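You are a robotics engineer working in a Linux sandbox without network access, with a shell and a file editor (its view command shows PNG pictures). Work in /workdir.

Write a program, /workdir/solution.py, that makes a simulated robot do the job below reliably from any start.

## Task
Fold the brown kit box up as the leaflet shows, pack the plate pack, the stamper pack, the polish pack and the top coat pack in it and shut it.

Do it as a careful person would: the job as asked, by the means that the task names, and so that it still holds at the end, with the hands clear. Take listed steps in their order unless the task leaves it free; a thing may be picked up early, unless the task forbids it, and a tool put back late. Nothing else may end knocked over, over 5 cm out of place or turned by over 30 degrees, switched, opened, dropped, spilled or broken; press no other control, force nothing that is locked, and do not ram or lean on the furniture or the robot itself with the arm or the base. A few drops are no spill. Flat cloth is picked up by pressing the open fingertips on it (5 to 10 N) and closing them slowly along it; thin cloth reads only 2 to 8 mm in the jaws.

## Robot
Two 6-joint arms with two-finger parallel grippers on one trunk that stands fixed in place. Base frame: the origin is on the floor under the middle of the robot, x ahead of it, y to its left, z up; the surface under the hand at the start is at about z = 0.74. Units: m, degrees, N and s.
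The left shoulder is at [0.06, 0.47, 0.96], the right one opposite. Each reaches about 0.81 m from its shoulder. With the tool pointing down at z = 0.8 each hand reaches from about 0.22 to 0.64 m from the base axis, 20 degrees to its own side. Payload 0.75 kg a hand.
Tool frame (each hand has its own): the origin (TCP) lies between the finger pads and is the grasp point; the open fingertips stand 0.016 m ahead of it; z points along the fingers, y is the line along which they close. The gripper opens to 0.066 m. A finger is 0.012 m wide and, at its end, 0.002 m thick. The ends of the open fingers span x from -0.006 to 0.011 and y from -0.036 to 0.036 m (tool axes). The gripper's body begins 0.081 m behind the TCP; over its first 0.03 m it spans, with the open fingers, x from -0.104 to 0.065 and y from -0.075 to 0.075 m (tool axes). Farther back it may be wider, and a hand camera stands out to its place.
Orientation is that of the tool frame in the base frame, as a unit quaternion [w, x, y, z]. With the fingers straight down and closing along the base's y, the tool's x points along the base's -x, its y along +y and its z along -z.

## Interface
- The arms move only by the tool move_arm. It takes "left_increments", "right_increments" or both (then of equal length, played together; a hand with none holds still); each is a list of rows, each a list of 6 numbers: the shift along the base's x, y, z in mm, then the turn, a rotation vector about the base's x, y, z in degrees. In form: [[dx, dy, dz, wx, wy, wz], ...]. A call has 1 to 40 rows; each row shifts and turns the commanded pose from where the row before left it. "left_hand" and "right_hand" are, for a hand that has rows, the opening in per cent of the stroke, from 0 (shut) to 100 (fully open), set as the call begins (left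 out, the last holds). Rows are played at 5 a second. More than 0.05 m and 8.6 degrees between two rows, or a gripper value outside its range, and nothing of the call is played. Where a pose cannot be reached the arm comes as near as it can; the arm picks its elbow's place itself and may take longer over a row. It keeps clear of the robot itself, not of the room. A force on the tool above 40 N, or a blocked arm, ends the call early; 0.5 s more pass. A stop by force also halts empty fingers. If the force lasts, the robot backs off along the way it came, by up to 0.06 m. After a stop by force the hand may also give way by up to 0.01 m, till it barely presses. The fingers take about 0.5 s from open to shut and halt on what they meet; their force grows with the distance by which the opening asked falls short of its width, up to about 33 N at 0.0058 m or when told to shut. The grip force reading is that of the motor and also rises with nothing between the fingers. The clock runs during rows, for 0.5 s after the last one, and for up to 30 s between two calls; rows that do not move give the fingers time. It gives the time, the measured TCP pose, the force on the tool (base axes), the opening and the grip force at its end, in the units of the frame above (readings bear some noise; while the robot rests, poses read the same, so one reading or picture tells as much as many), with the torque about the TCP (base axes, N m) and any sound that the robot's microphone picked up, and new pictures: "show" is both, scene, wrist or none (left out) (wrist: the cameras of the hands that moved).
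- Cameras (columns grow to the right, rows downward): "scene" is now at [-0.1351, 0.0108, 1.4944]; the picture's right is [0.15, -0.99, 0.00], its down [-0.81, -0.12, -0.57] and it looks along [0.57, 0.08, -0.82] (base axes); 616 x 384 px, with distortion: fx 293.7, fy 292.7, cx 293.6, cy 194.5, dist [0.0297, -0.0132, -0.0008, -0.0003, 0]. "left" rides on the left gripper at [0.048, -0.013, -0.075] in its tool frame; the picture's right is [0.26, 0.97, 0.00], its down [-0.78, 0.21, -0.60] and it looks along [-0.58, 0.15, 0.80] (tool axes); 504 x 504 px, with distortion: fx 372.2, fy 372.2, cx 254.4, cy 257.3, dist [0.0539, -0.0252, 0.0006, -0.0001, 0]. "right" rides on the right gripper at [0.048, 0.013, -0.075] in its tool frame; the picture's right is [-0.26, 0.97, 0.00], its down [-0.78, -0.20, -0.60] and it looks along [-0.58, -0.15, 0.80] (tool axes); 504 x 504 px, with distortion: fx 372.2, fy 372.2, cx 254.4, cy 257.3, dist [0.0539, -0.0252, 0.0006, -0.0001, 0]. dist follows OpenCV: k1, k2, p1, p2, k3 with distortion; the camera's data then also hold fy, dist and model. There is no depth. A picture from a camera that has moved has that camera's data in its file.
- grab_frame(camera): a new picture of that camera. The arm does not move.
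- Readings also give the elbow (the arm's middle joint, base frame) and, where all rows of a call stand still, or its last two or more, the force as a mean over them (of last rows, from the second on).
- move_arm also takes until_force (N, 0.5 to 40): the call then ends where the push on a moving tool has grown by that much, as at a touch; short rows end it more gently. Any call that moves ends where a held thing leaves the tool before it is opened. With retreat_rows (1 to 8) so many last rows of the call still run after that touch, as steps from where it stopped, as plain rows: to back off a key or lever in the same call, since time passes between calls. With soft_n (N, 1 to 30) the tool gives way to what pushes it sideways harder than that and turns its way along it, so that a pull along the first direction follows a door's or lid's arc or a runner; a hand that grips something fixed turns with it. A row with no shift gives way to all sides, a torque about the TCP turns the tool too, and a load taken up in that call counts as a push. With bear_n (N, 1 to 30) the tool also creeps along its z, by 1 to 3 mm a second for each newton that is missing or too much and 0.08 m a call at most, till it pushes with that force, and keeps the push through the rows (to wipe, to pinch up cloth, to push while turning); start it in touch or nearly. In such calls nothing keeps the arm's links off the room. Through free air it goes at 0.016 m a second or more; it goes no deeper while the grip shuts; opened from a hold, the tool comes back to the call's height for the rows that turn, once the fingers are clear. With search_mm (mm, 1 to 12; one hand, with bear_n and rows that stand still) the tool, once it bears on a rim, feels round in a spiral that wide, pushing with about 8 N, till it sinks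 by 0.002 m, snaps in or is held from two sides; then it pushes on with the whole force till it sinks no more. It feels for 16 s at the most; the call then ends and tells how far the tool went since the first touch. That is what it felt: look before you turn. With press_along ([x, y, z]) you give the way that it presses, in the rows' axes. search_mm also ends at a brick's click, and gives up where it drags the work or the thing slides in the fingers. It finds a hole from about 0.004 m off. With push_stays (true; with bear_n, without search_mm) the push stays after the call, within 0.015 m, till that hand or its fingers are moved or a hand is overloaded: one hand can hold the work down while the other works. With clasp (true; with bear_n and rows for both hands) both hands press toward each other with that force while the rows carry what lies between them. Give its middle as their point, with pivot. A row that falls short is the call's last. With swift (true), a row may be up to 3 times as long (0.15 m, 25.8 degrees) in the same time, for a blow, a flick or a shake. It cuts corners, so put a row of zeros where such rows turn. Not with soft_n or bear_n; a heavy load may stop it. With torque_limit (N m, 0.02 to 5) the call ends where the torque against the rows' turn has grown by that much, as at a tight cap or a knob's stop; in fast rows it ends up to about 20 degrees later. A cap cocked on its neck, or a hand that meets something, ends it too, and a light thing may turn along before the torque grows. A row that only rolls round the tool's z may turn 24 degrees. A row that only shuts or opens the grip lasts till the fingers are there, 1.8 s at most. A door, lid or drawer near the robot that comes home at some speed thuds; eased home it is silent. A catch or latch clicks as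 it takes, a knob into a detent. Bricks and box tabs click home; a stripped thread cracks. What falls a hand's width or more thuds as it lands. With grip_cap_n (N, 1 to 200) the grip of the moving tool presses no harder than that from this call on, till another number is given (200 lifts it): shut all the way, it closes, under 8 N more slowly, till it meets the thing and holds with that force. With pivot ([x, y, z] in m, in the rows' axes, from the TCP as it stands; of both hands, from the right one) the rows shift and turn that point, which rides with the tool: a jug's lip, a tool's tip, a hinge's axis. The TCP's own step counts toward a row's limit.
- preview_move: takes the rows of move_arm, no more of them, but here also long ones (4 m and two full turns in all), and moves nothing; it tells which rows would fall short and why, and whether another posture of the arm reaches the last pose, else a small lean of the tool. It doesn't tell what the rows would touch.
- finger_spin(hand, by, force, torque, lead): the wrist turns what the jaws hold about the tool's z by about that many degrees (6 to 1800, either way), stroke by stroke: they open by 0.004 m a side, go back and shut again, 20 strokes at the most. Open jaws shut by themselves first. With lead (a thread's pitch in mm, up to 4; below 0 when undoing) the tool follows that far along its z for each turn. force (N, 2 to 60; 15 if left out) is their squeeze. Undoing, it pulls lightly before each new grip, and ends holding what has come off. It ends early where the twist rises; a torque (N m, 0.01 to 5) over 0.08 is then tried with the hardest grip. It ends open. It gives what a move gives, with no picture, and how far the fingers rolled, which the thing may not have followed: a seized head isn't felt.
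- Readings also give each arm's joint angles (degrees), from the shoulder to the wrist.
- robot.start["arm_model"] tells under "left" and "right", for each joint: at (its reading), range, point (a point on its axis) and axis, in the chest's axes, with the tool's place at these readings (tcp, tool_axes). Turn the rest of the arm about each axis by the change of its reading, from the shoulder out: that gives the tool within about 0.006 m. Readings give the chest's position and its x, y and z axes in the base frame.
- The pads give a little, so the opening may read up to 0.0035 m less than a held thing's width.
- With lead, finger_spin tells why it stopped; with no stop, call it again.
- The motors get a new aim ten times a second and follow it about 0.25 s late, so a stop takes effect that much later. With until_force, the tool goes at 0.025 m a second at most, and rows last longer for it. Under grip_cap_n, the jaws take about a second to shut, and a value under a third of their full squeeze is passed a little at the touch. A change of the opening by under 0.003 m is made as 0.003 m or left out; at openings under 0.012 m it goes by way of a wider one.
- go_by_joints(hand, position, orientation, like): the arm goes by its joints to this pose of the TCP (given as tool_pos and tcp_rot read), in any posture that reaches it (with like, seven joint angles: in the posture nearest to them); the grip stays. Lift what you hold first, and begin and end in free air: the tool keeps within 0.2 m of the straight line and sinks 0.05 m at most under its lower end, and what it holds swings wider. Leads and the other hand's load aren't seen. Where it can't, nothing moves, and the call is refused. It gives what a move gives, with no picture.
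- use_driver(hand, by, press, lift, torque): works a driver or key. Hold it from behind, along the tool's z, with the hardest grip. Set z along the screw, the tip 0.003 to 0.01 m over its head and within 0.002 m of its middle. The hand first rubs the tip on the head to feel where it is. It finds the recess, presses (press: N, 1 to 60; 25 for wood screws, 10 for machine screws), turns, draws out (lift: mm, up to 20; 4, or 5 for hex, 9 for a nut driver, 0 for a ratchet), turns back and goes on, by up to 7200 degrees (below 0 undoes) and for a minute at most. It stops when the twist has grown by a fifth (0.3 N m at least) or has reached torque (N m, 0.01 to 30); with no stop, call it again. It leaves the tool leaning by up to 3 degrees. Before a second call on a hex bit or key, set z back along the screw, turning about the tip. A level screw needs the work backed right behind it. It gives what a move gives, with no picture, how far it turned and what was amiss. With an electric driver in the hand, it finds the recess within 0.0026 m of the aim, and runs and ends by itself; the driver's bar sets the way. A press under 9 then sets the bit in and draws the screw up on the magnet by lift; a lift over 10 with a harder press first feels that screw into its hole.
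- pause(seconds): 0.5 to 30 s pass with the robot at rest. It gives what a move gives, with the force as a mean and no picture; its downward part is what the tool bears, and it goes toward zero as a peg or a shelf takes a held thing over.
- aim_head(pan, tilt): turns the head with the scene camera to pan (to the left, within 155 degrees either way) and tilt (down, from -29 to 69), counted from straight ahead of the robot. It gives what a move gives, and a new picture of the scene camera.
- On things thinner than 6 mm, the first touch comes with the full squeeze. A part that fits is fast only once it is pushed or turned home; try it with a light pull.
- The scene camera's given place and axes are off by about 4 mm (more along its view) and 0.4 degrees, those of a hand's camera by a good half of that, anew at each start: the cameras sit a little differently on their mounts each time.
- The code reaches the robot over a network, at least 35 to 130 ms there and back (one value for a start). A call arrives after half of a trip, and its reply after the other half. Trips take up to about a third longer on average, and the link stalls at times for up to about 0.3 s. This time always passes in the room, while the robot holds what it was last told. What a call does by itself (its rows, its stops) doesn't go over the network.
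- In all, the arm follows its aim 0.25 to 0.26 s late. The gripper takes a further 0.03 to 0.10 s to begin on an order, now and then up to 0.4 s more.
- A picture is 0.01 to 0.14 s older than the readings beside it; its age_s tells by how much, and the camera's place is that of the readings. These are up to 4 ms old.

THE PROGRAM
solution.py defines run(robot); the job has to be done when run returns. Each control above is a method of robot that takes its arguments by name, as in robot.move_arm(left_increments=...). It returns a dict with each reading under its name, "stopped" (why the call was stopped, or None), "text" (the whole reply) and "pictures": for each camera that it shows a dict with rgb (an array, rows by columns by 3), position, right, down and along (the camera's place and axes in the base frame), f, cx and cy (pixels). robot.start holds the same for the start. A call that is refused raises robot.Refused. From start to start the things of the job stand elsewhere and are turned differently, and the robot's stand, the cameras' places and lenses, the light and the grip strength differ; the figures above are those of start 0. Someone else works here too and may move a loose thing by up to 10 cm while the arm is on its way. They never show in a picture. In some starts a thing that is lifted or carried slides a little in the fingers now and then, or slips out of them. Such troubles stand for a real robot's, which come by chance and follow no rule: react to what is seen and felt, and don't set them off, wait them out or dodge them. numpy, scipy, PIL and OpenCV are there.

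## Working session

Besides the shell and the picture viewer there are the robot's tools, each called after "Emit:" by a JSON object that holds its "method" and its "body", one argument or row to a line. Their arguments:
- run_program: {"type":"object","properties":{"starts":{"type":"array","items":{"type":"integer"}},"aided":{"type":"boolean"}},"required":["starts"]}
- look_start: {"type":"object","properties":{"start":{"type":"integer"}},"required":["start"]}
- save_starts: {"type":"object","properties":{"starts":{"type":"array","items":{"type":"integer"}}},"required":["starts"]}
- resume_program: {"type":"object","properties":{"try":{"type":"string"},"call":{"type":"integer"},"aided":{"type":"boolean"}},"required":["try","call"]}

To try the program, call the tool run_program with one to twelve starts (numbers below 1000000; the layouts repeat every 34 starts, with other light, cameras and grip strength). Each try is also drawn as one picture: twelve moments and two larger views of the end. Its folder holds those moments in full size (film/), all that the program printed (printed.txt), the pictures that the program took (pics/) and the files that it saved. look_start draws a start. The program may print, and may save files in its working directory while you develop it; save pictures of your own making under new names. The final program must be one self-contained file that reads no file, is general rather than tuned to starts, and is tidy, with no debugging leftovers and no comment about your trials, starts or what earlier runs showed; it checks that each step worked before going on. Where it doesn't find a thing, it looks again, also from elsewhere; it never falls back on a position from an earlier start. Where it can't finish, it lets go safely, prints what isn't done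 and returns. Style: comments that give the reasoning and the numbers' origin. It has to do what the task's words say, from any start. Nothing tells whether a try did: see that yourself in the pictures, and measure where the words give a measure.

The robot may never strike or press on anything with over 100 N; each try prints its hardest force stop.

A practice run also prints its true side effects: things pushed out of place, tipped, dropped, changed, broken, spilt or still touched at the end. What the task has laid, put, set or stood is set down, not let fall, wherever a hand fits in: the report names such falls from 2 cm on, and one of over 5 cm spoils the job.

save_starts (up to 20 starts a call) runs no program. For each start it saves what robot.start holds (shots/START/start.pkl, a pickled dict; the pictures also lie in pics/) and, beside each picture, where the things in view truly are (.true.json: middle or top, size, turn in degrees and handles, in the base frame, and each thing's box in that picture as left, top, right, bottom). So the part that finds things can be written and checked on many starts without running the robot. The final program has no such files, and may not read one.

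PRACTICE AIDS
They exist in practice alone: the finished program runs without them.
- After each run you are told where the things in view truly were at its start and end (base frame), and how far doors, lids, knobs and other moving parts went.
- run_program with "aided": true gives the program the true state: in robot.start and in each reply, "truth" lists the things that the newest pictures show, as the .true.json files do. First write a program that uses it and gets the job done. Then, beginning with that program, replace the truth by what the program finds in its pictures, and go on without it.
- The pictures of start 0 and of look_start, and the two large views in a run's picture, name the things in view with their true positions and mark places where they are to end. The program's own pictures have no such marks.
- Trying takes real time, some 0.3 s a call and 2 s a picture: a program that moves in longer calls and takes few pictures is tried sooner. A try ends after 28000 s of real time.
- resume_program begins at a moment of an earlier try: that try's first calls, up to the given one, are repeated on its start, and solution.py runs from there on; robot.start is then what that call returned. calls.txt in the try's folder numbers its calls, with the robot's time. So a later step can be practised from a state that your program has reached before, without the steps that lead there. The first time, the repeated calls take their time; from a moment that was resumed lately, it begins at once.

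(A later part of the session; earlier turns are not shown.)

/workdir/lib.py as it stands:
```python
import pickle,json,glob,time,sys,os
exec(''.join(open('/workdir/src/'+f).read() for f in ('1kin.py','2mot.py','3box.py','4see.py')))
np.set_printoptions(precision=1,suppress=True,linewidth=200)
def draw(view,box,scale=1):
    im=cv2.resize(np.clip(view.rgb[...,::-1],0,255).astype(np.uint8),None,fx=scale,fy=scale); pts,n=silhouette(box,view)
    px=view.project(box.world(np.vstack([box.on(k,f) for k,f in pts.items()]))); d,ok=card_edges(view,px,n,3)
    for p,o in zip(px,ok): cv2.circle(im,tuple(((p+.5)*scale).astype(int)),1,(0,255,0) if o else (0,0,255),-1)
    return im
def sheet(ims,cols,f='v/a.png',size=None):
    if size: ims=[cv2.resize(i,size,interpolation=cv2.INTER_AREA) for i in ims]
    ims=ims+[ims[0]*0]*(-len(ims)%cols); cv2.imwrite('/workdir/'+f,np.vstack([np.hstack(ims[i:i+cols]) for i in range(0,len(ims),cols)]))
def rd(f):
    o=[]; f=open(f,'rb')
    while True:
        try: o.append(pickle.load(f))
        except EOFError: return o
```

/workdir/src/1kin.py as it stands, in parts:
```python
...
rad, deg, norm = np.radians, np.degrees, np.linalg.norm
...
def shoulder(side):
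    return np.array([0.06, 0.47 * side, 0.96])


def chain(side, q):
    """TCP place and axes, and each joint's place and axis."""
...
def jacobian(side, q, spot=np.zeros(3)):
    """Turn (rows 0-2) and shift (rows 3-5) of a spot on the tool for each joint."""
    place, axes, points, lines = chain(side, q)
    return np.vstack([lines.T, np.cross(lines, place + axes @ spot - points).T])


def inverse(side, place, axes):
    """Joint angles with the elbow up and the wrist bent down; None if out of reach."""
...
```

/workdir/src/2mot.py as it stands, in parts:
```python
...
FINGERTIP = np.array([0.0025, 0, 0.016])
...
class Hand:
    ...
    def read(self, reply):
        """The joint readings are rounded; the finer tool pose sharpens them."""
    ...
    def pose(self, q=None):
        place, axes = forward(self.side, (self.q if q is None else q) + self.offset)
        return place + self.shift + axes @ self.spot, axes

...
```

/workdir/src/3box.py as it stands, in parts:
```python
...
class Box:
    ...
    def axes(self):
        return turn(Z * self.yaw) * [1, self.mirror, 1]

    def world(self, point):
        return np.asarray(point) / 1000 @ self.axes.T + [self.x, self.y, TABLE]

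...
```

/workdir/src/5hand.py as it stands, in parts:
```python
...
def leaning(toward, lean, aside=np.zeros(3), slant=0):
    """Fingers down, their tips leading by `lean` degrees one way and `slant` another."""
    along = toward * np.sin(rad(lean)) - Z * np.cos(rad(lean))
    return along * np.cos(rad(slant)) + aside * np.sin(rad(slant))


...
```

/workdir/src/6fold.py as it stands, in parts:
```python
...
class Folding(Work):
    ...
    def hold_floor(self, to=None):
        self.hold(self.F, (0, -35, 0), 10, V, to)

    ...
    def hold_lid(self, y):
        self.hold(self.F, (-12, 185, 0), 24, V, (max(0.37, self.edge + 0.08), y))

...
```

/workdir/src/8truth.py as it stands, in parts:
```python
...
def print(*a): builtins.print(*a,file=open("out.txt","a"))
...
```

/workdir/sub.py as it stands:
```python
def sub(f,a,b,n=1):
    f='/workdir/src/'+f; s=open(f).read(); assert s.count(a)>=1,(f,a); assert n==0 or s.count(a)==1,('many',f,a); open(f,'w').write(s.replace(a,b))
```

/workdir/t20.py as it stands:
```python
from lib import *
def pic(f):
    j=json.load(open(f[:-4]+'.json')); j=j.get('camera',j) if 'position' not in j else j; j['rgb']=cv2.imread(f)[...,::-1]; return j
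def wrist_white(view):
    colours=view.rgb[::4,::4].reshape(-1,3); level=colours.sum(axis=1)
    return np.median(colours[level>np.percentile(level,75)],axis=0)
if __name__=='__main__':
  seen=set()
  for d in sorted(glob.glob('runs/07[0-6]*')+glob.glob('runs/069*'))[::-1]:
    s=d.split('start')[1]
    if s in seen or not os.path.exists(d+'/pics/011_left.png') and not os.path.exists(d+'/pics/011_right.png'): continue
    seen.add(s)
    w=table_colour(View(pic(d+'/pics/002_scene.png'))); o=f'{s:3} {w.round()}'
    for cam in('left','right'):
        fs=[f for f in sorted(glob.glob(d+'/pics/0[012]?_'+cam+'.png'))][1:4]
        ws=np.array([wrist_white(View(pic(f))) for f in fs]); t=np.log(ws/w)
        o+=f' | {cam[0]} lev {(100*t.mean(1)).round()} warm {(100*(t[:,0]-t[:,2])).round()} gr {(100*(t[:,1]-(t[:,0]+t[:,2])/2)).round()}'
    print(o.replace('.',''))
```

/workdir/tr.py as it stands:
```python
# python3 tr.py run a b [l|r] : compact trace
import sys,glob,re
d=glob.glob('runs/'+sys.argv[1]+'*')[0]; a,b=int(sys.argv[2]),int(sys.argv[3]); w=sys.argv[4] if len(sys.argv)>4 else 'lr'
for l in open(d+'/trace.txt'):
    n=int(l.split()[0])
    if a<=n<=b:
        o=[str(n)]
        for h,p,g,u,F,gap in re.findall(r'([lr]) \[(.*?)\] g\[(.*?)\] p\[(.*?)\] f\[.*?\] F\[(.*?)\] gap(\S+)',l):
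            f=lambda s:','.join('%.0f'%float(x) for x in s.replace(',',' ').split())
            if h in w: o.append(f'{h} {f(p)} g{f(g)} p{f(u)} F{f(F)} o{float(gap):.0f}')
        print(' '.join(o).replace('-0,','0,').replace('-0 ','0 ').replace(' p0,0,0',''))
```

```bash
cd /workdir && ls runs/078_start151/pics/*.png | xargs -n1 basename | sort -n | tail -50 | tr '\n' ' '; echo; ls runs/078_start165/pics/*.png | xargs -n1 basename | sort -n | tail -40 | tr '\n' ' '
```

```text
1528_right.png 1530_right.png 1532_right.png 1534_scene.png 1535_left.png 1536_right.png 1541_scene.png 1542_scene.png 1543_scene.png 1544_scene.png 1545_scene.png 1546_scene.png 1547_scene.png 1548_scene.png 1549_scene.png 1551_left.png 1553_left.png 1555_left.png 1557_left.png 1559_left.png 1562_right.png 1564_right.png 1566_right.png 1568_right.png 1570_right.png 1572_scene.png 1573_left.png 1574_right.png 1579_scene.png 1580_scene.png 1581_scene.png 1582_scene.png 1583_scene.png 1584_scene.png 1585_scene.png 1586_scene.png 1587_scene.png 1589_left.png 1591_left.png 1593_left.png 1595_left.png 1597_left.png 1600_right.png 1602_right.png 1604_right.png 1606_right.png 1608_right.png 1610_scene.png 1611_left.png 1612_right.png 
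1488_right.png 1490_right.png 1492_right.png 1494_right.png 1497_left.png 1499_left.png 1501_left.png 1503_left.png 1505_left.png 1507_scene.png 1508_left.png 1509_right.png 1514_scene.png 1515_scene.png 1516_scene.png 1517_scene.png 1518_scene.png 1519_scene.png 1521_right.png 1523_right.png 1525_right.png 1527_right.png 1529_right.png 1532_left.png 1534_scene.png 1535_scene.png 1536_scene.png 1538_right.png 1540_right.png 1542_right.png 1544_right.png 1546_right.png 1549_left.png 1551_left.png 1553_left.png 1555_left.png 1557_left.png 1559_scene.png 1560_left.png 1561_right.png 
```

```bash
cd /workdir && cat > t26.py <<'E'
from t20 import *
ims=[]
for f,c in (('runs/078_start151/pics/1587_scene.png',(250,120,370,240)),('runs/078_start151/pics/1589_left.png',None),('runs/078_start165/pics/1536_scene.png',(250,100,370,220)),('runs/078_start165/pics/1549_left.png',None)):
    im=cv2.imread(f)
    if c: im=im[c[1]:c[3],c[0]:c[2]]
    ims.append(cv2.resize(im,(504,504),interpolation=cv2.INTER_CUBIC))
sheet(ims,2)
E
python3 t26.py
```

```text
(no output)
```

View /workdir/v/a.png

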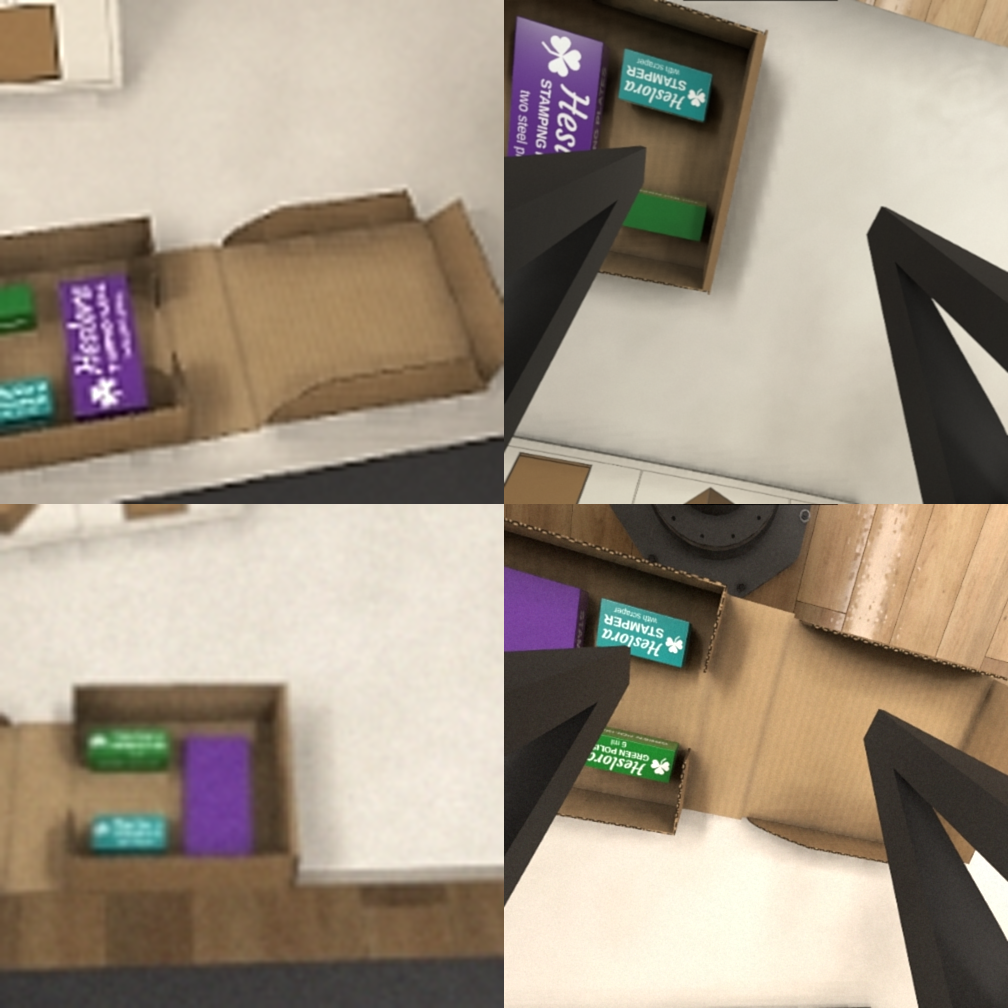

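```bash
cd /workdir && cat src/6fold.py | sed -n 1,329p
```

```text
# ---------------------------------------------------------------- folding
# A crease springs back to about 0.6 of the angle at which it was held for some seconds.
CREEP_TIME = 9
HEEL = np.array([-0.104, 0, -0.095])    # the corner of the gripper's body, in tool axes
SEAT = (-68, -94.6)     # where on the front wall's crease the fingers work, so that the heel comes down within its length


class Folding(Work):
    """The leaflet's steps 2 to 10. One hand holds the box and slides it to where the other can work.

    The places, as x and as y toward the front hand, keep that hand clear of the robot's deck
    and of the leaflet, and the edge that it pries on the table.
    """

    def straighten(self):
        self.square(max(0.37, self.edge + 0.08), 0.1 * self.F.side)

    def fold_over(self, name, holder, hand, edge, aside, slant, camera_side, most, rest, force=1.5):
        """Pry a flat panel up, and hold it over at the angle `most`, from which it springs back to `rest`."""
        box, rig = self.box, self.rig
        crease, out = np.r_[PANELS[name][1], 0], PANELS[name][2]
        width = (np.r_[edge, 0] - crease) @ out
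        at = self.edge_poses(edge, -out, aside, slant, camera_side)

        def arc(angle):
            c, s, radius = np.cos(rad(angle)), np.sin(rad(angle)), width * np.interp(angle, [50, 80], [0.82, 0.69])
            return at(width - radius * c - 2 * s, radius * s - 2 * c, np.interp(angle, [25, 155], [22, 35]))

        self.moving = carried_by(name)  #D
        for _ in self.prying(hand, holder, name, at, out, width):
            # A push square to the panel makes up for the crease's, by which the soft arm would stay behind.
            for angles in np.split(np.linspace(58, most, 9), 3):
                rig.move({hand: [arc(angle) for angle in angles]}, speed=0.07, free=False, rest=0,
                         push={hand: box.axes @ fold(out, angles[-1]) @ Z * force})
            rig.wait(CREEP_TIME)
            rig.move({hand: [arc(angle) for angle in np.linspace(most, 0.7 * rest, 6)]}, speed=0.1, free=False)
            self.brace(holder, 0 * U)
            self.lift(hand)
            self.survey.loosen(4, 2)
            self.look(hand, reach=28, skip=carried_by(name))
            if self.measure(name, np.arange(0, 120, 5), hand) > 0.85 * rest:
                break
        box.angle[name] = rest
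        self.moving = []  #D

    def take_edge(self, hand, holder, name, edge, height, lean):
        """Pry up the panel at either end of the blank and pinch it, 25 mm or so from its edge, at this height and lean."""
        out = PANELS[name][2]
        at = self.edge_poses(edge, -out, U, 0, -U)
        for _ in self.prying(hand, holder, name, at, out, (edge - np.array(PANELS[name][1])) @ out[:2]):
            peek(self, 'pried')  #D
            self.rig.move({hand: [at(26, 29, 26)]}, speed=0.05, free=False, rest=0, push={hand: 0.5 * hand.push})
            self.brace(holder, 0 * U)
            # The hand follows the closing, so that the finger under the card stays where it is.
            for gap in (STROKE, 0.046, 0.026, 0.006):
                self.use(hand, gap, out, at(0, 0, 8)[1])
                self.rig.move({hand: [at(32, height, lean)]}, speed=0.05, free=False, rest=0, opening={hand: gap})
            self.use(hand)
            if self.pinch(hand):
                peek(self, 'pinched')  #D
                return
            self.lift(hand, height=60)
            self.release(hand)

    def far_side(self):
        # The holder stands nearly in line with the push, so that the blank doesn't turn.
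        self.hold(self.L, (-62, 15, 0), to=(max(0.37, self.edge + 0.08), 0.1))
        self.fold_over('far side', self.L, self.F, (143.2, -20), V, 25, -V, 155, 82)
        self.park(self.F, self.L)

    def near_side(self):
        self.hold(self.F, (28, -60, 0), 28, -V, (max(0.45, self.edge + 0.18), 0.1))
        self.fold_over('near side', self.F, self.L, (-143.2, 20), -V, 25, V, 155, 82)
        self.park(self.F, self.L)

    def ears(self, hand, wall, most):
        """Swing each ear round in the slot between the fingers, which also keeps its side upright."""
        box, rig = self.box, self.rig
        out = V if wall == 'back' else -V
        names = {'far %s ear' % wall: U, 'near %s ear' % wall: -U}

        def at(across, angle, height=32):
            along = out * np.cos(rad(angle)) - across * np.sin(rad(angle))
            crease = across * (93 if wall == 'front' else 91) + out * 92.1
            # Which way the camera faces is set by the range of the wrist's roll.
            return box.pose(crease + along * 46 + height * Z, leaning(-out, 10), along * across[0])

        def catch(across):
            """The angle at which the fingers find the ear. It is in line with its side unless an earlier try has moved it."""
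            for angle in (0, 55, 100):
                self.approach(hand, at(across, angle), 0.05, height=85)
                if self.pinch(hand):
                    return angle
                self.release(hand, 0.03)
            raise Stuck('a %s ear is not between the fingers' % wall)

        self.look_from_end(hand, skip=names)
        for name, across in names.items():
            if box.angle[name] > 45:
                continue
            self.moving = [name, PANELS[name][0]]  #D
            start = catch(across)
            self.release(hand, 0.005)
            rig.move({hand: [at(across, angle) for angle in np.linspace(start, most, 12)]}, speed=0.05, free=False)
            rig.wait(CREEP_TIME)
            rig.move({hand: [at(across, angle) for angle in np.linspace(most, 96, 6)]}, speed=0.06, free=False)
            if not self.pinch(hand):
                raise Stuck('the %s slipped out of the fingers' % name)
            # Pressed to the floor, the ear draws its side upright, which then springs back the less.
            rig.move({hand: [at(across, 96, 23)]}, speed=0.02, free=False, rest=8)
            peek(self, 'nudged')  #D
            self.release(hand, 0.03)
            self.lift(hand, height=85)
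            box.angle[name] = 90.0
            peek(self, 'ear')  #D

    def hold_for_front(self):
        self.hold(self.L, (0, 75, 0), 34, -V, (max(0.42, self.edge + 0.12), 0.1))

    def front_ears(self):
        self.hold_for_front()
        self.ears(self.F, 'front', 155)

    def crease_top(self):
        """Crease the wall top while the front wall still lies on the table, then lift the wall a little.

        The upright wall has no stop behind it, and would give before this crease does. Of the
        two creases 5 mm apart, a push along the table makes the lower one take the bend.
        """
        F, rig, box = self.F, self.rig, self.box
        at = self.edge_poses((0, 0), V, U, 0, -U)
        self.moving = carried_by('front')  #D
        self.take_edge(F, self.L, 'top', (0, -201), 24, 52)
        # The front wall has come up by as much as lays the inner wall between the fingertips.
        placings = [box.placing('inner', {'front': front, 'top': 28 - front, 'inner': 10}) for front in range(25)]
        held = min(((self.tip(F) - shift) @ matrix for matrix, shift in placings), key=lambda flat: abs(flat[2] - CARD / 2))
        print('    held', held)  #D

        def carry(front, top, inner):
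            return at(*box.on('inner', held, {'front': front, 'top': top, 'inner': inner})[1:], 90 - front - top - inner)

        self.brace(self.L, -3.5 * V)
        rig.move({F: [carry(8, top, 10) for top in (25, 40, 56, 74)]}, speed=0.03, spin=15, free=False, push={F: box.axes @ V * 4})
        rig.wait(CREEP_TIME - 2)
        peek(self, 'held')  #D
        box.angle['top'] = 42.0
        rig.move({F: [carry(8, 55, 5)]}, speed=0.04, free=False, rest=0)
        self.brace(self.L, 0 * V)
        rig.move({F: [carry(front, 45, 3) for front in (18, 32, 45, 58)]}, speed=0.04, free=False, rest=8)
        peek(self, 'lifted')  #D
        rig.move({F: [carry(44, 42, 3), carry(30, 42, 3)]}, speed=0.04, free=False)
        if not self.pinch(F):
            raise Stuck('the inner wall slipped out of the fingers')
        self.release(F)
        peek(self, 'dropped')  #D
        box.angle['front'] = 26.0

    def raise_front(self):
        """Get one finger behind the wall and push it up to the ears."""
        F, rig, box = self.F, self.rig, self.box
        at = self.edge_poses(SEAT, V, U, 0, -U)

        def behind(angle, radius, lean):
            c, s = np.cos(rad(angle)), np.sin(rad(angle))
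            return at(-radius * c - 2 * s, radius * s - 2 * c, lean)

        self.use(F, STROKE, -V, at(0, 0, 0)[1])
        if self.tip(F)[2] > 90:
            self.approach(F, at(-75, 45, 35), STROKE)
        rig.move({F: [at(-75, 45, 35), at(-62, 14, 50), behind(24, 43, 58)]}, speed=0.04, free=False)
        # Leaning far over, the fingers let the inner wall pass under the leading one.
        rig.move({F: [behind(45, 44, 66), behind(66, 45, 72), behind(82, 45, 74)]}, speed=0.04, free=False, rest=4,
                 push={F: box.axes @ V})
        up = self.measure('front', np.arange(0, 100, 5)) > 60
        box.angle['front'] = 50.0 if up else 26.0
        if not up:
            raise Stuck('the front wall did not come up')

    def close_top(self):
        """The leading finger folds the inner wall over and down, while the other keeps the front wall upright.

        Past upright the wall would throw the ears inward, so the push is trimmed to keep the fingers where it stands.
        """
        F, rig, box = self.F, self.rig, self.box
        at = self.edge_poses(SEAT, V, U, 0, -U)
        self.use(F)

        def step(angle, force):
            radius = np.interp(angle, [45, 65, 90, 120], [46, 40, 35, 33])
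            behind = np.array([-0.75, np.interp(angle, [90, 120, 150, 160], [40, 33, 24, 22])])
            across = np.array([radius * np.sin(rad(angle)) + 4 * (angle > 100), 53 + radius * np.cos(rad(angle))]) - behind
            pose = at(*(behind + across / 2), deg(np.arctan2(across[1], across[0])))
            rig.move({F: [pose]}, speed=0.04, free=False, opening={F: norm(across) / 1000}, push={F: box.axes @ V * force})
            miss = self.tip(F) - box.local(pose[0])
            if miss[2] > 12:
                raise Stuck('the inner wall does not go down')
            return miss[1]

        step(32, 0.8)
        upright, force = step(32, 1.6) - 1.8, 0.9
        for angle, ease in zip((32, 45, 55, 65, 77, 90, 102, 115, 130, 145, 160), (0, 0.1, 0.4, 0.3) + (0,) * 7):
            force -= ease
            for _ in range(3):
                miss = step(angle, force) - upright
                force = np.clip(force - miss / 4, -2, 3)
                if abs(miss) < 0.8 or angle > 110:
                    break
            if angle in (32, 55, 77, 102, 130, 160): peek(self, 'to %d f%.1f' % (angle, force))  #D

    def seat_tabs(self):
        """Pinched low, the tabs stand over their slots. The hand then tilts till its heel presses the wall top down."""
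        F, rig = self.F, self.rig

        def at(depth, height, slant=0):
            return self.edge_poses(SEAT, V, -U, slant, -U)(depth, height, 0)

        rig.move({F: [at(8, 8)]}, speed=0.02, free=False, opening={F: 0.022})
        for _ in range(5):
            # The tabs scrape the floor on their way, so the fingers rise as they shut, to let the inner wall ride up.
            rig.move({F: [at(3, 8), at(2.3, 16)]}, speed=0.006, free=False, opening={F: 0}, rest=4, grip_cap_n=18)
            peek(self, 'pinched %.1f %s' % (F.gap * 1000, self.tip(F)))  #D
            if F.gap < 0.0075:
                break
            rig.move({F: [at(4, 8)]}, speed=0.02, free=False, opening={F: F.gap + 0.003})
        if not 0.004 < F.gap < 0.0075:
            raise Stuck('the walls do not close round the ears')
        rig.move({F: [at(2.3, 12), at(2.3, 12, 32)]}, spin=15, free=False, opening={F: 0}, grip_cap_n=6)
        peek(self, 'tilted F%.0f' % norm(F.force))  #D
        F.spot = HEEL
        for force in (6, 11, 16, 20):
            if norm(F.force) < MOST_FORCE - 2:
                rig.play({F: [F.goal] * 2}, free=False, push={F: -force * Z}, rest=4)
                peek(self, 'press %d heel %s F%.0f' % (force, self.tip(F), norm(F.force)))  #D
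        rig.play({F: [F.goal]}, free=False)
        self.use(F)
        self.release(F, 0.03)
        self.lift(F)

    def front_wall(self):
        box = self.box
        self.hold_for_front()
        if box.angle['front'] < 15:
            self.crease_top()
        else:
            self.look_from_end(self.F, skip=carried_by('front'))
        self.raise_front()
        self.close_top()
        self.seat_tabs()
        self.park(self.F)
        # With the tabs out, the front wall falls back to about 52 degrees.
        box.angle.update(top=89.5, inner=89.5)
        if self.measure('front', np.arange(40, 95, 5)) < 75:
            box.angle.update(front=52.0, top=50.0, inner=45.0)
            raise Stuck('the tabs did not click home')
        box.angle.update({name: 89.5 for name in ('front', 'far side', 'near side')})
        self.moving = []  #D

    def hold_wall(self):
        """Hold the tray by its front wall's top. Pressed hard or drawn outward there, it would tip."""
        self.hold(self.F, (0, -91, 53.6), 25, V, force=13)
        self.brace(self.F, 1.2 * V)

    def hold_floor(self, to=None):
        self.hold(self.F, (0, -35, 0), 10, V, to)

    def back_ears(self):
        self.park(self.L)
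        self.hold_floor((max(0.4, self.edge + 0.08), 0.02))
        self.hold_wall()
        self.ears(self.L, 'back', 160)
        self.park(self.F, self.L)

    def on_lid(self, back, lid, along, lean):
        """A fingertip on the lid's outer face, so many mm from its crease, at these angles of back wall and lid."""
        point = self.box.on('lid', (0, 146.7 + along, -1), {'back': back, 'lid': lid})
        return self.edge_poses((0, 94.6), -V, U, 0, -U)(94.6 - point[1], point[2], lean)

    def on_flap(self, back, lid, flap):
        """The fingertips on the flap and along it, at these angles of the three creases."""
        point = self.box.on('flap', (0, 347, 0), {'back': back, 'lid': lid, 'flap': flap})
        return self.edge_poses((0, 94.6), -V, U, 0, -U)(94.6 - point[1], point[2], 90 - back - lid - flap)

    def hold_lid(self, y):
        self.hold(self.F, (-12, 185, 0), 24, V, (max(0.37, self.edge + 0.08), y))

    def back_wall(self):
        """Stand the back wall up against the ears, with the flap for a handle, then lay the lid down again.

        Wings and flap can only be creased while the table backs the lid.
        """
        F, L, box, rig = self.F, self.L, self.box, self.rig
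        self.hold_floor((max(0.37, self.edge + 0.08), 0.09))
        self.hold_lid(0.09)
        self.moving = carried_by('back')  #D
        self.take_edge(L, F, 'flap', (0, 373), 16, 35)
        box.angle['flap'] = 28.0
        self.hold_floor()
        # The lid's crease gives by some 8 degrees, so the way goes that much beyond upright.
        way = [self.on_flap(back, 0, np.interp(back, [0, 25, 95], [55, 45, -22])) for back in np.linspace(0, 95, 11)]
        rig.move({L: way}, speed=0.1, free=False, rest=5)
        upright = self.measure('back', np.arange(0, 110, 5)) > 70
        box.angle['back'] = 0.0
        rig.move({L: way[::-1]}, speed=0.1, free=False)
        rig.wait(CREEP_TIME)
        peek(self, 'down')  #D
        self.release(L)
        self.lift(L)
        if not upright:
            raise Stuck('the back wall did not come up')
        self.press(L, (0, 305, 0), self.tilted(L, 20, -V))
        self.slide((F, L), max(0.43, self.edge + 0.16), 0.18 * F.side)
        self.lift(F)

    def near_wing(self):
        self.hold(self.L, (0, 305, 0), 20, -V, (max(0.43, self.edge + 0.16), 0.18))
        self.fold_over('near wing', self.L, self.F, (-130, 215), V, 15, -V, 162, 94)
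        self.park(self.F, self.L)

    def far_wing(self):
        self.hold_lid(0.135)
        self.fold_over('far wing', self.F, self.L, (130, 270), -V, 25, V, 157, 94)

    def flap(self):
        """The flap is left short of upright: its spring against the inner wall is what keeps the box shut."""
        self.hold_lid(0.135)
        self.fold_over('flap', self.F, self.L, (0, 373), U, 0, -U, 120, 70, force=0)
        self.park(self.F, self.L)
```

```bash
cd /workdir && for p in "151 863" "155 726" "168 804"; do set -- $p; echo "== $1"; grep -B4 -A3 "^ *$2 stopped" runs/078_start$1/out.txt | cut -c1-140; python3 tr.py 078_start$1 $(($2-9)) $2 l; done
```

```text
== 151
730 933s SAVE back_ears front=90? | 409 24 1 / 400 22 2
843 pried flap=0/52 | 369 96 -0 / 363 98 0
    gap 0.0
    851 stopped in row 2 (right hand): the held thing left the tool; the commanded pose is now the measured one
    863 stopped in row 2 (left hand): the force on the tool passed its limit at 40 N (the readings are from after the stop); the commanded p
STUCK the arm fell short (stopped in row 2 (left hand): the force on the tool passed its limit at 40 N (the readings are from after the stop
866 stuck flap=0/21 | 370 103 1 / 365 105 1
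967 pried flap=0/56 | 375 94 1 / 367 96 1
854 l 367,-83,743 g-6,-11,-1 p0,0,-27 F-5,2,24 o66
855 l 367,-84,743 g-6,-11,-1 p0,0,-27 F-4,3,26 o66
856 l 367,-84,743 g-6,-11,-1 p0,0,-27 F-4,3,26 o66
857 l 367,-84,743 g-6,-11,-1 p0,0,-27 F-3,2,25 o66
858 l 367,-84,743 g-7,-11,-1 p0,0,-27 F-3,2,24 o66
859 l 367,-84,743 g-7,-11,-1 p0,0,-27 F-3,2,25 o66
860 l 367,-84,743 g-7,-11,-1 p0,0,-27 F2,-6,25 o66
862 l 367,-84,743 g-7,-11,-1 p0,-2,-27 F2,-1,27 o66
863 l 367,-84,743 g-7,-11,-1 p0,-2,-27 F-3,4,3 o66
== 155
649 nudged ns=90/92 nbe=0/97 | 408 23 2 / 404 20 3
653 ear nbe=90/92
658 859s SAVE back_ears  | 408 23 2 / 403 21 3
    bear 721 left 23 -30 [  4.6 -16.8  28.4]
    726 stopped in row 2 (left hand): the force on the tool passed its limit at 40 N (the readings are from after the stop); the commanded p
STUCK the arm fell short (stopped in row 2 (left hand): the force on the tool passed its limit at 40 N (the readings are from after the stop
729 stuck  | 371 96 2 / 370 93 2
    bear 786 left 23 -28 [  8.  -19.8  26.9]
717 l 370,-91,743 g-2,-6,-2 p0,0,-30 F-6,3,26 o66
718 l 370,-91,742 g-2,-6,-1 p0,0,-30 F-14,14,33 o66
719 l 370,-91,742 g-2,-6,-1 p0,0,-30 F8,-20,27 o66
720 l 370,-91,742 g-2,-6,-1 p0,0,-30 F-14,14,32 o66
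721 l 370,-91,742 g-2,-6,-1 p0,0,-30 F5,-17,28 o66
722 l 370,-91,742 g-2,-6,-1 p0,0,-30 F5,-14,29 o66
723 l 370,-91,742 g-2,-6,-1 p0,0,-30 F4,-15,28 o66
725 l 370,-91,742 g-2,-6,-1 p0,-2,-30 F6,-15,26 o66
726 l 370,-91,743 g-1,-6,-2 p0,-2,-30 F-6,10,2 o66
== 168
698 924s SAVE back_ears 
    bear 766 left 23 -29 [  8.2 -21.   26.1]
787 pried  | 391 89 0 / 383 90 0
    gap 0.0
    804 stopped in row 2 (left hand): the force on the tool passed its limit at 40 N (the readings are from after the stop); the commanded p
STUCK the arm fell short (stopped in row 2 (left hand): the force on the tool passed its limit at 40 N (the readings are from after the stop
807 stuck  | 391 90 -0 / 383 90 0
896 pried  | 392 97 -0 / 384 99 0
795 l 382,-99,742 g0,-4,0 p0,0,-29 F-6,1,25 o66
796 l 382,-99,742 g0,-4,0 p0,0,-29 F-4,1,25 o66
797 l 382,-99,742 g0,-4,0 p0,0,-29 F-5,1,26 o66
798 l 382,-99,742 g0,-4,0 p0,0,-29 F-3,0,26 o66
799 l 382,-99,742 g0,-4,0 p0,0,-29 F-4,0,27 o66
800 l 382,-99,742 g0,-4,0 p0,0,-29 F-4,-1,26 o66
801 l 382,-99,742 g0,-4,0 p0,0,-29 F-4,-1,25 o66
803 l 382,-99,742 g0,-4,0 p0,-2,-29 F7,-10,28 o66
804 l 382,-99,744 g0,-4,-2 p0,-2,-29 F-6,10,2 o66
```

```bash
cd /workdir && cat src/1kin.py | sed -n 1,91p; cat t5.py | head -50
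```

```text
import copy
import re

import cv2
import numpy as np
from scipy.linalg import block_diag
from scipy.ndimage import map_coordinates
from scipy.optimize import least_squares
from scipy.spatial import ConvexHull
from scipy.spatial.transform import Rotation

rad, deg, norm = np.radians, np.degrees, np.linalg.norm
U, V, Z = np.eye(3)
TABLE = 0.74
SIDE = {'left': 1.0, 'right': -1.0}


def turn(vector):
    return Rotation.from_rotvec(vector).as_matrix()


def turn_between(start, end):
    return Rotation.from_matrix(end @ start.T).as_rotvec()


def unit(vector):
    return np.asarray(vector, float) / norm(vector)


def frame(along, camera_side):
    """Tool axes with the fingers along one direction and the camera toward another."""
    z = unit(along)
    x = unit(camera_side - z * (camera_side @ z))
    return np.c_[x, np.cross(z, x), z]


# ---------------------------------------------------------------- arm geometry
# Link lengths and joint ranges are those of robot.start['arm_model'].
UPPER_ARM = np.array([0.05955, 0, 0.3])
FOREARM, WRIST_TO_TCP = 0.3, 0.1998
LINK_TO_TOOL = turn(V * np.pi / 2)
# The joints' ranges less a margin, which also keeps off the stretched elbow
# and the straight wrist, where the robot's own solver would leave our path.
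LOWEST, HIGHEST = rad([-170, -100, 24, -170, 10, -172]), rad([170, 68, 175, 170, 124, 172])


def shoulder(side):
    return np.array([0.06, 0.47 * side, 0.96])


def chain(side, q):
    """TCP place and axes, and each joint's place and axis."""
    waist = turn(Z * -side * q[0])
    upper = waist @ turn(V * q[1])
    fore = upper @ turn(V * (q[2] - np.pi / 2))
    rolled = fore @ turn(U * -side * q[3])
    bent = rolled @ turn(V * q[4])
    top = shoulder(side)
    elbow = top + upper @ UPPER_ARM
    wrist = elbow + fore[:, 0] * FOREARM
    axes = [-side * Z, waist[:, 1], waist[:, 1], -side * fore[:, 0], rolled[:, 1], -side * bent[:, 0]]
    return (wrist + bent[:, 0] * WRIST_TO_TCP, bent @ turn(U * -side * q[5]) @ LINK_TO_TOOL,
            np.array([top, top, elbow, wrist, wrist, wrist]), np.array(axes))


def forward(side, q):
    return chain(side, q)[:2]


def jacobian(side, q, spot=np.zeros(3)):
    """Turn (rows 0-2) and shift (rows 3-5) of a spot on the tool for each joint."""
    place, axes, points, lines = chain(side, q)
    return np.vstack([lines.T, np.cross(lines, place + axes @ spot - points).T])


def inverse(side, place, axes):
    """Joint angles with the elbow up and the wrist bent down; None if out of reach."""
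    to_wrist = place - axes[:, 2] * WRIST_TO_TCP - shoulder(side)
    span, upper = norm(to_wrist), norm(UPPER_ARM)
    if not 0.1 < span < upper + FOREARM:
        return None
    crank = np.arctan2(UPPER_ARM[0], UPPER_ARM[2])
    heading = np.arctan2(to_wrist[1], to_wrist[0])
    lean = (np.arctan2(norm(to_wrist[:2]), to_wrist[2]) - crank
            - np.arccos((upper ** 2 + span ** 2 - FOREARM ** 2) / (2 * upper * span)))
    bend = np.pi + crank - np.arccos((upper ** 2 + FOREARM ** 2 - span ** 2) / (2 * upper * FOREARM))
    rest = (turn(Z * heading) @ turn(V * (lean + bend - np.pi / 2))).T @ axes @ LINK_TO_TOOL.T
    return np.array([-side * heading, lean, bend, -side * np.arctan2(rest[1, 0], -rest[2, 0]),
                     np.arccos(np.clip(rest[0, 0], -1, 1)), -side * np.arctan2(rest[0, 1], rest[0, 2])])


from dry import *
for edge in (.19,.32):
  for mirror in (-1,):
    job=make(edge,mirror,.42,.05)
    try:
        for n in 'straighten far_side near_side front_ears front_wall back_ears back_wall near_wing far_wing flap'.split():
            tag(n); getattr(job,n)()
        tag('mid'); job.hold_floor((max(0.36, job.edge + 0.085), 0.0)); job.park(job.F,job.L)
        tag('sweep')
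        job.spot_pack=lambda *a:None
        try: job.locate('plate')
        except Stuck as e: print(e) if 'sight' not in str(e) else 0
        tag('shut'); job.shut()
    except Stuck as e: print(TAG,e)
    report()
```

```bash
cd /workdir && cat > t27.py <<'E'
from lib import *
exec(open('src/5hand.py').read().split('class Work')[0])
def show(tag,side,mirror,bx,by,point,lean,cam,F=True):
    box=Box(bx,by,0,mirror); axes=box.pose(Z,leaning(V if F else -V,lean),cam)[1]; place=box.world(point)
    q=inverse(side,place-axes@FINGERTIP,axes)
    if q is None: print(tag,'none'); return
    J=jacobian(side,q); reach=norm((chain(side,q)[2][3]-shoulder(side))[:2])
    fr=np.array([0.15,265*rad(0.14+1.3*reach),227*rad(.55),0,0,0]); W=np.linalg.inv(J.T)[3:]
    worst=max(norm(W@(fr*[1,a,b,0,0,0])+[0,0,24]) for a in(-1,1) for b in(-1,1))
    print(tag,bx,by,lean,deg(q).round(),'reach %.2f worst %.0f'%(reach,worst))
for bx in(.37,.40):
  for by,lean in((.09,24),(.09,30),(.09,36),(.11,24),(.11,30),(.135,24),(.135,30)):
    show('lid',1,-1,bx,by,(-12,185,0),lean,V)
for lean in(10,16): show('floor',1,-1,.4,.02,(0,-35,0),lean,V)
for bx in(.42,.44):show('front',-1,-1,bx,.1,(0,75,0),34,-V,False)
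for bx in(.45,.5):show('nearside',1,-1,bx,.1,(28,-60,0),28,-V)
for bx in(.43,.48):show('nearwing',-1,-1,bx,.18,(0,305,0),20,-V,False)
E
python3 t27.py; grep -h "bear " runs/078*/out.txt | cut -c1-70 | head -30; cat runs/078*/level.txt | awk '{n=NF-4; c[n]++} END{for(k in c) print k,c[k]}' | sort -n
```

```text
lid 0.37 0.09 24 [ 58.  59.  56.  18.  46. 138.] reach 0.56 worst 49
lid 0.37 0.09 30 [ 57.  57.  63.  27.  38. 129.] reach 0.54 worst 45
lid 0.37 0.09 36 [ 56.  55.  69.  40.  31. 115.] reach 0.53 worst 43
lid 0.37 0.11 24 [ 57.  56.  63.  19.  42. 135.] reach 0.54 worst 45
lid 0.37 0.11 30 [ 56.  54.  70.  30.  35. 124.] reach 0.53 worst 43
lid 0.37 0.135 24 [ 55.  52.  72.  22.  39. 130.] reach 0.52 worst 42
lid 0.37 0.135 30 [ 54.  50.  77.  33.  32. 119.] reach 0.51 worst 41
lid 0.4 0.09 24 [ 55.  64.  46.  17.  51. 137.] reach 0.58 worst 57
lid 0.4 0.09 30 [ 54.  61.  55.  26.  42. 128.] reach 0.56 worst 49
lid 0.4 0.09 36 [ 53.  59.  62.  38.  35. 117.] reach 0.55 worst 46
lid 0.4 0.11 24 [ 54.  59.  55.  19.  47. 133.] reach 0.56 worst 49
lid 0.4 0.11 30 [ 53.  57.  63.  28.  39. 124.] reach 0.54 worst 45
lid 0.4 0.135 24 [ 53.  55.  65.  21.  43. 129.] reach 0.54 worst 44
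lid 0.4 0.135 30 [ 51.  53.  71.  32.  36. 119.] reach 0.53 worst 42
floor 0.4 0.02 10 [ 48.  47.  78.   9.  48. 132.] reach 0.51 worst 40
floor 0.4 0.02 16 [ 46.  45.  83.  17.  42. 125.] reach 0.49 worst 39
front 0.42 0.1 34 [ 46.  53.  73.  42.  36. 105.] reach 0.52 worst 42
front 0.44 0.1 34 [ 44.  55.  68.  40.  39. 107.] reach 0.53 worst 43
nearside 0.45 0.1 28 [ 27.  43.  90.  40.  41. -93.] reach 0.47 worst 38
nearside 0.5 0.1 28 [ 24.  50.  75.  35.  48. -88.] reach 0.51 worst 41
nearwing 0.43 0.18 20 [ 36.  41.  93.  27.  37. 106.] reach 0.46 worst 37
nearwing 0.48 0.18 20 [ 33.  47.  80.  24.  45. 106.] reach 0.50 worst 39
    bear 177 left 8.399999999999999 5 [-0.4  1.   1.4]
    bear 280 right 23 -30 [ 6.5 17.6 26.6]
    bear 712 left 23 -27 [ 0. -2. 30.]
    bear 721 left 23 -30 [  4.6 -16.8  28.4]
    bear 786 left 23 -28 [  8.  -19.8  26.9]
    bear 742 right 23 -29 [ 9.  24.  23.1]
    bear 285 right 23 -31 [ 4.5 12.  27.2]
    bear 288 left 23 -32 [  7.2 -18.   26.2]
    bear 815 right 23 -25 [-3.2 -2.3 28.3]
    bear 766 left 23 -29 [  8.2 -21.   26.1]
1 120
2 69
3 58
4 58
5 36
6 60
```

```bash
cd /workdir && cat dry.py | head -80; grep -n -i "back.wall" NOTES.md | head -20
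```

```text
"""Kinematic dry run: reach and clearances.  from dry import *; job=make(edge,mirror); ...; report()"""
import pickle,sys
from scipy.spatial import cKDTree
exec(''.join(open('/workdir/src/'+f).read() for f in ('1kin.py','2mot.py','3box.py','4see.py','5hand.py','6fold.py','7pack.py')))
np.set_printoptions(precision=3,suppress=True,linewidth=200)
def note(*a): pass
def save(*a): pass
TRUE={}
def peek(*a): pass
def note_pry(*a): pass
def log_pack(*a): pass
LAST={}
def note_pack(*a): pass
def dump(*a): pass
def log_reply(*a): pass
def true_angle(*a): return 0
def blk(x,y,z,s=12):
    g=np.stack(np.meshgrid(*[np.linspace(a,b,max(2,int((b-a)/s)+1)) for a,b in (x,y,z)]),-1).reshape(-1,3); return g
BODY=np.vstack([blk((-45,25),(-78,78),(-108,-75)),blk((-104,-45),(-40,40),(-140,-80)),blk((40,65),(-28,28),(-95,-60)),blk((-30,30),(-30,30),(-210,-108),20)])
def fingers(g):
    o=[]
    for d in np.arange(0,92,5.):
        k=min(d,66)/66
        for s in(1,-1):
            for x in np.linspace(-2.5-32*k,7.5+17*k,4):
                for y in (g/2+.07*d,g/2+2+.42*min(d,70)): o.append((x,s*y,16-d))
    return np.array(o)
def cloud(h,q,g):
    p,R,pts,_=chain(h.side,q); f=fingers(g*1000)
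    arm=np.vstack([np.linspace(pts[0],pts[2],12),np.linspace(pts[2],pts[3],12)])
    return p+f/1000@R.T, p+BODY/1000@R.T, arm
LOG={}; WH={}; TAG=['']
def low(k,v):
    d=LOG.setdefault(TAG[0],{})
    if v<d.get(k,1e9):
        f=sys._getframe(); w=[]
        while f:
            if f.f_code.co_filename=='<string>' and f.f_code.co_name not in('play','move','swing','settle','<listcomp>'): w.append(f.f_code.co_name)
            f=f.f_back
        WH[TAG[0],k]='/'.join(w[:2])
    d[k]=min(d.get(k,1e9),v)
def tag(t): TAG[0]=t
def check(job):
    c={h:cloud(h,h.q,h.gap) for h in job.rig.hands.values()}; a,b=c.values()
    A,B=np.vstack(a[:2]),np.vstack(b[:2]); tA,tB=cKDTree(A),cKDTree(B)
    low('hands',1000*min(tA.query(B)[0].min(),tA.query(b[2])[0].min()-.033,tB.query(a[2])[0].min()-.033,cKDTree(a[2]).query(b[2])[0].min()-.066))
    for h,(f,body,arm) in c.items():
        n='F' if h is job.F else 'L'; P=np.vstack([f,body])
        low('table',1000*(min(body[:,2].min(),arm[:,2].min()-.033)-TABLE))
        d=np.maximum(P[:,0]-.15,P[:,2]-.89); low('deck',1000*d.min())
        s=(np.abs(P[:,1]-.1)<.35)&(P[:,2]<TABLE+.22)
        if s.any(): low('leaflet',1000*(job.edge+.42+.25*(P[s,2]-TABLE)-P[s,0]).min())
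        low('J'+n,deg(min((h.q-LOWEST).min(),(HIGHEST-h.q).min())))
        Q=job.box.local(P)
        for name,ang in job.box.angle.items():
            m,sh=job.box.placing(name)
            if abs(m[2,2])>.99 and sh[2]<5 or name in job.moving: continue
            q=(Q-sh)@m; e=np.maximum((q[:,:2]@HULLS[name][:,:2].T+HULLS[name][:,2]).max(1),0); dd=np.hypot(e,q[:,2]).min()
            if dd<12: low(n+':'+name,dd)
class Dry(Job):
    moving=()
    def look(s,*a,**k): return True
    def find_box(s,*a,**k):
        if s.box.angle['back']>50: s.box.angle['lid']=90
    def slide(s,*a):
        m=s.moving; s.moving=list(PANELS); r=Job.slide(s,*a); s.moving=m; return r
    def pinch(s,h): h.gap=0; return True
    def feel_down(s,hand,pose,d): s.rig.move({hand:[pose]}); return True
    def expect_box(s): pass
    def level(s,h): pass
    def bear(s,h,m=0): pass
    def lid_angle(s): return 90
    def pry(s,hand,at,inward,force,width,top): s.rig.move({hand:[at(-5,0,6),at(0,0,11),at(width-np.sqrt(width**2-top**2),top,20)]})
    def land(s,hand,pose,height,*a,**k): s.rig.move({hand:[(np.r_[pose[0][:2],TABLE+height/1000],pose[1])]}); return height
    def measure(s,name,angles,*a,**k): s.box.angle[name]=s.box.angle[name] if 'ear' in name.split() else {"top":52,"back":80,"lid":20}.get(name,85); return s.box.angle[name]
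class DryRig(Rig):
    def play(s,tracks,push=None,opening=None,**k):
        for h,g in (opening or {}).items(): h.gap=g if k.get("grip_cap_n")!=18 else .0055
        for i in range(len(next(iter(tracks.values())))):
            for h,t in tracks.items():
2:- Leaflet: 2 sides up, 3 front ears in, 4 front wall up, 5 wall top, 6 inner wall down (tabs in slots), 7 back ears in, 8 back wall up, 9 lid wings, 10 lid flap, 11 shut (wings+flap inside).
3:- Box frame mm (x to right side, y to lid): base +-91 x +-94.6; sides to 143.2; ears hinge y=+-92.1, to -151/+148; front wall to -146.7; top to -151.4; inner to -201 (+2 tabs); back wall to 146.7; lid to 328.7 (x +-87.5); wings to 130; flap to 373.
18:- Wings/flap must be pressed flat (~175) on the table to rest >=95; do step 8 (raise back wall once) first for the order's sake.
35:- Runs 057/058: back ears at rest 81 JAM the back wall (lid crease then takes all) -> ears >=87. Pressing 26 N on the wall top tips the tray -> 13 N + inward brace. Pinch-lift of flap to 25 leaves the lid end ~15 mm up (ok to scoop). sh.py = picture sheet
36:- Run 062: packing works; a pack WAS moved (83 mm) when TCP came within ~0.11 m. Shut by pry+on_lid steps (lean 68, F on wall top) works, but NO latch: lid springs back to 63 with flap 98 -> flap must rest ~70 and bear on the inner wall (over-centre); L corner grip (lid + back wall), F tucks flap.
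```

```bash
cd /workdir && python3 t5.py 2>&1 | grep -E "^(back_wall|near_wing)" | cut -c1-420; cp src/6fold.py /tmp/6fold.bak; python3 - <<'E'
from sub import sub
sub('6fold.py',"""        self.hold_floor((max(0.37, self.edge + 0.08), 0.09))
        self.hold_lid(0.09)""","""        self.hold_floor((max(0.37, self.edge + 0.08), 0.135))
        self.hold_lid(0.135)""")
E
echo; python3 t5.py 2>&1 | grep -E "^(back_wall|near_wing)" | cut -c1-420
```

```text
(no output)
```

```bash
cd /workdir && python3 t5.py 2>&1 | cut -c1-300 | head -20; tail -25 dry.py
```

```text
    held [   0.    -172.886    0.921]
['back_wall'] the right hand cannot reach [0.37  0.055 0.991]
far_side: hands=31(fold_over/far_side) | near_side: hands=28(fold_over/near_side) F:far side=10(approach/prying) F:far front ear=7(approach/prying) | front_wall: F:near front ear=0(seat_tabs/front_wall) F:far front ear=1(seat_tabs/front_wall) | back_ears: hands=30(ears/back_ears) F:top=1(press/pin) 
    held [  -0.    -172.886    0.921]
['back_wall'] the right hand cannot reach [0.4   0.055 0.991]
far_side: hands=38(fold_over/far_side) | near_side: hands=28(fold_over/near_side) F:far side=10(approach/prying) F:far front ear=7(approach/prying) | front_ears: JL=2(press/pin) | front_wall: F:near front ear=0(seat_tabs/front_wall) F:far front ear=1(seat_tabs/front_wall) | back_ears: hands=30(ears/
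    def lid_angle(s): return 90
    def pry(s,hand,at,inward,force,width,top): s.rig.move({hand:[at(-5,0,6),at(0,0,11),at(width-np.sqrt(width**2-top**2),top,20)]})
    def land(s,hand,pose,height,*a,**k): s.rig.move({hand:[(np.r_[pose[0][:2],TABLE+height/1000],pose[1])]}); return height
    def measure(s,name,angles,*a,**k): s.box.angle[name]=s.box.angle[name] if 'ear' in name.split() else {"top":52,"back":80,"lid":20}.get(name,85); return s.box.angle[name]
class DryRig(Rig):
    def play(s,tracks,push=None,opening=None,**k):
        for h,g in (opening or {}).items(): h.gap=g if k.get("grip_cap_n")!=18 else .0055
        for i in range(len(next(iter(tracks.values())))):
            for h,t in tracks.items():
                if np.abs(t[i]-h.q).max()>rad(25): print('JUMP',TAG[0],h.name,deg(t[i]-h.q))
                h.q=h.goal=h.order=t[i]; h.push=np.array((push or {}).get(h,np.zeros(3)),float)
            check(s.job)
    clicks=property(lambda s:2,lambda s,v:0)
    def wait(s,t): pass
    def picture(s,c): return None
class R0: start=pickle.load(open('/workdir/shots/15/start.pkl','rb'))
def make(edge=.25,mirror=-1,x=.42,y=.1,**angles):
    j=Dry.__new__(Dry); j.pins={}; j.rig=DryRig(R0); j.rig.job=j; j.rig.reply=R0.start; j.edge=edge; j.box=Box(x,y*-mirror,0,mirror); j.survey=Survey(j.rig,j.box)
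    j.F,j.L=(j.rig.hands[n] for n in (('left','right') if mirror<0 else ('right','left')))
    for h in j.rig.hands.values(): h.sag=h.sag*0; h.force=np.zeros(3); h.felt=(lambda h=h: h.push)
    j.rest={'side':82,'ear':75}; j.box.angle.update({k.replace('_',' '):v for k,v in angles.items()}); j.park(j.F,j.L); LOG.clear(); return j
def report():
    lim={'hands':40,'table':20,'deck':25,'leaflet':40,'JF':4,'JL':4}
    print(' | '.join(t+': '+o for t,d in LOG.items() if (o:=' '.join(f'{k}={v:.0f}({WH[t,k]})' for k,v in d.items() if v<lim.get(k,99)))))
    LOG.clear()
```

```bash
cd /workdir && for y in 0.09 0.105 0.115 0.125; do cp /tmp/6fold.bak src/6fold.py; sed -i "s/self.edge + 0.08), 0.09))/self.edge + 0.08), $y))/; s/hold_lid(0.09)/hold_lid($y)/" src/6fold.py; echo "== $y"; python3 t5.py 2>&1 | grep -oE "(back_wall: [^|]*|.*cannot.*)" | cut -c1-300; done; cp /tmp/6fold.bak src/6fold.py
```

```text
== 0.09
back_wall: F:top=10(press/pin) F:inner=10(press/pin) 
back_wall: F:top=10(press/pin) F:inner=10(press/pin) 
== 0.105
back_wall: F:top=10(press/pin) F:inner=10(press/pin) 
back_wall: JL=3(back_wall) F:top=10(press/pin) F:inner=10(press/pin) 
== 0.115
back_wall: F:top=10(press/pin) F:inner=10(press/pin) 
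['back_wall'] the right hand cannot reach [0.4   0.035 0.991]
back_wall: F:top=10(press/pin) F:inner=10(press/pin)
== 0.125
back_wall: F:top=10(press/pin) F:inner=10(press/pin) 
['back_wall'] the right hand cannot reach [0.4   0.045 0.991]
back_wall: F:top=10(press/pin) F:inner=10(press/pin)
```

```bash
cd /workdir && cat runs/078*/level.txt | awk 'NF==10' | awk 'NR%3==0' | head -24; echo; cat runs/078_start155/level.txt | tail -22
```

```text
732 right -28 24 -0.77 -0.7 -0.82 -0.51 -0.68 -0.61
236 left -8 8 -0.19 0.53 0.4 0.3 -0.4 -0.25
1661 left -11 14 -0.33 0.46 0.2 -0.24 -0.4 0.29
741 left -29 27 0.77 0.79 0.77 1.24 0.82 0.98
1139 left -28 24 0.7 0.57 -0.42 0.65 0.35 0.23
278 right -10 10 -0.29 0.33 0.29 -0.48 -0.22 0.24
781 left -24 23 0.77 -0.55 0.35 -0.5 0.33 -0.35
946 left -30 24 0.77 0.74 0.59 0.52 1.07 1.04
721 left -30 28 0.71 0.74 0.79 0.68 0.66 1.11
267 left -8 10 0.29 -0.5 -0.59 -0.21 0.29 0.26
228 left -9 9 0.4 -0.2 -0.22 0.35 0.32 0.31
234 right -6 6 -0.2 0.27 0.32 -0.19 -0.24 -0.21
846 right -29 26 -0.83 -0.81 -1.42 -0.81 -0.84 -1.09
214 right -14 10 0.37 0.26 0.26 -0.25 -0.32 0.18
673 right -24 22 -0.63 0.31 -0.78 -0.35 -0.48 0.46
868 right -28 26 -0.97 -0.97 -0.68 0.65 0.48 -0.66
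240 left -10 8 0.34 -0.44 -0.25 0.48 0.41 0.44
735 left -26 27 0.41 -0.79 -0.36 0.58 0.68 0.6
869 left -30 26 0.6 0.33 0.91 0.72 0.72 0.36
1119 left -28 24 0.4 0.83 0.52 0.73 0.44 0.21

601 left -31 26 0.79 0.61 -0.22
621 left -9 8 0.49 0.21 -0.23 0.02
672 left -15 15 0.49 -0.12
678 left -9 10 -0.03
693 left -24 23 0.35 -0.73 0.47 -0.52 -0.1
721 left -30 28 0.71 0.74 0.79 0.68 0.66 1.11
757 left -27 26 0.98 -0.26
786 left -28 27 0.82 0.68 0.89 1.06 0.68 0.94
791 left -28 26 0.01
848 left -31 24 0.78 0.67 -0.15
872 left -16 10 -0.56 0.44 -0.51 -0.4 -0.16
882 right -10 9 -0.59 -0.36 0.32 0.11
893 right -26 21 -0.24
898 right -26 23 -0.15
954 left -14 15 0.57 0.45 0.69 -0.08
966 left -25 24 0.86 0.43 -0.07
970 left -25 26 0.18
1006 left -24 26 0.35 -0.48 -0.05
1012 left -24 26 -0.21
1044 left -10 13 0.37 -0.34 0.37 -0.09
1056 left -30 27 0.87 0.59 -0.19
1512 left -15 14 0.58 -0.52 -0.25 0.46 -0.24 0.28
```

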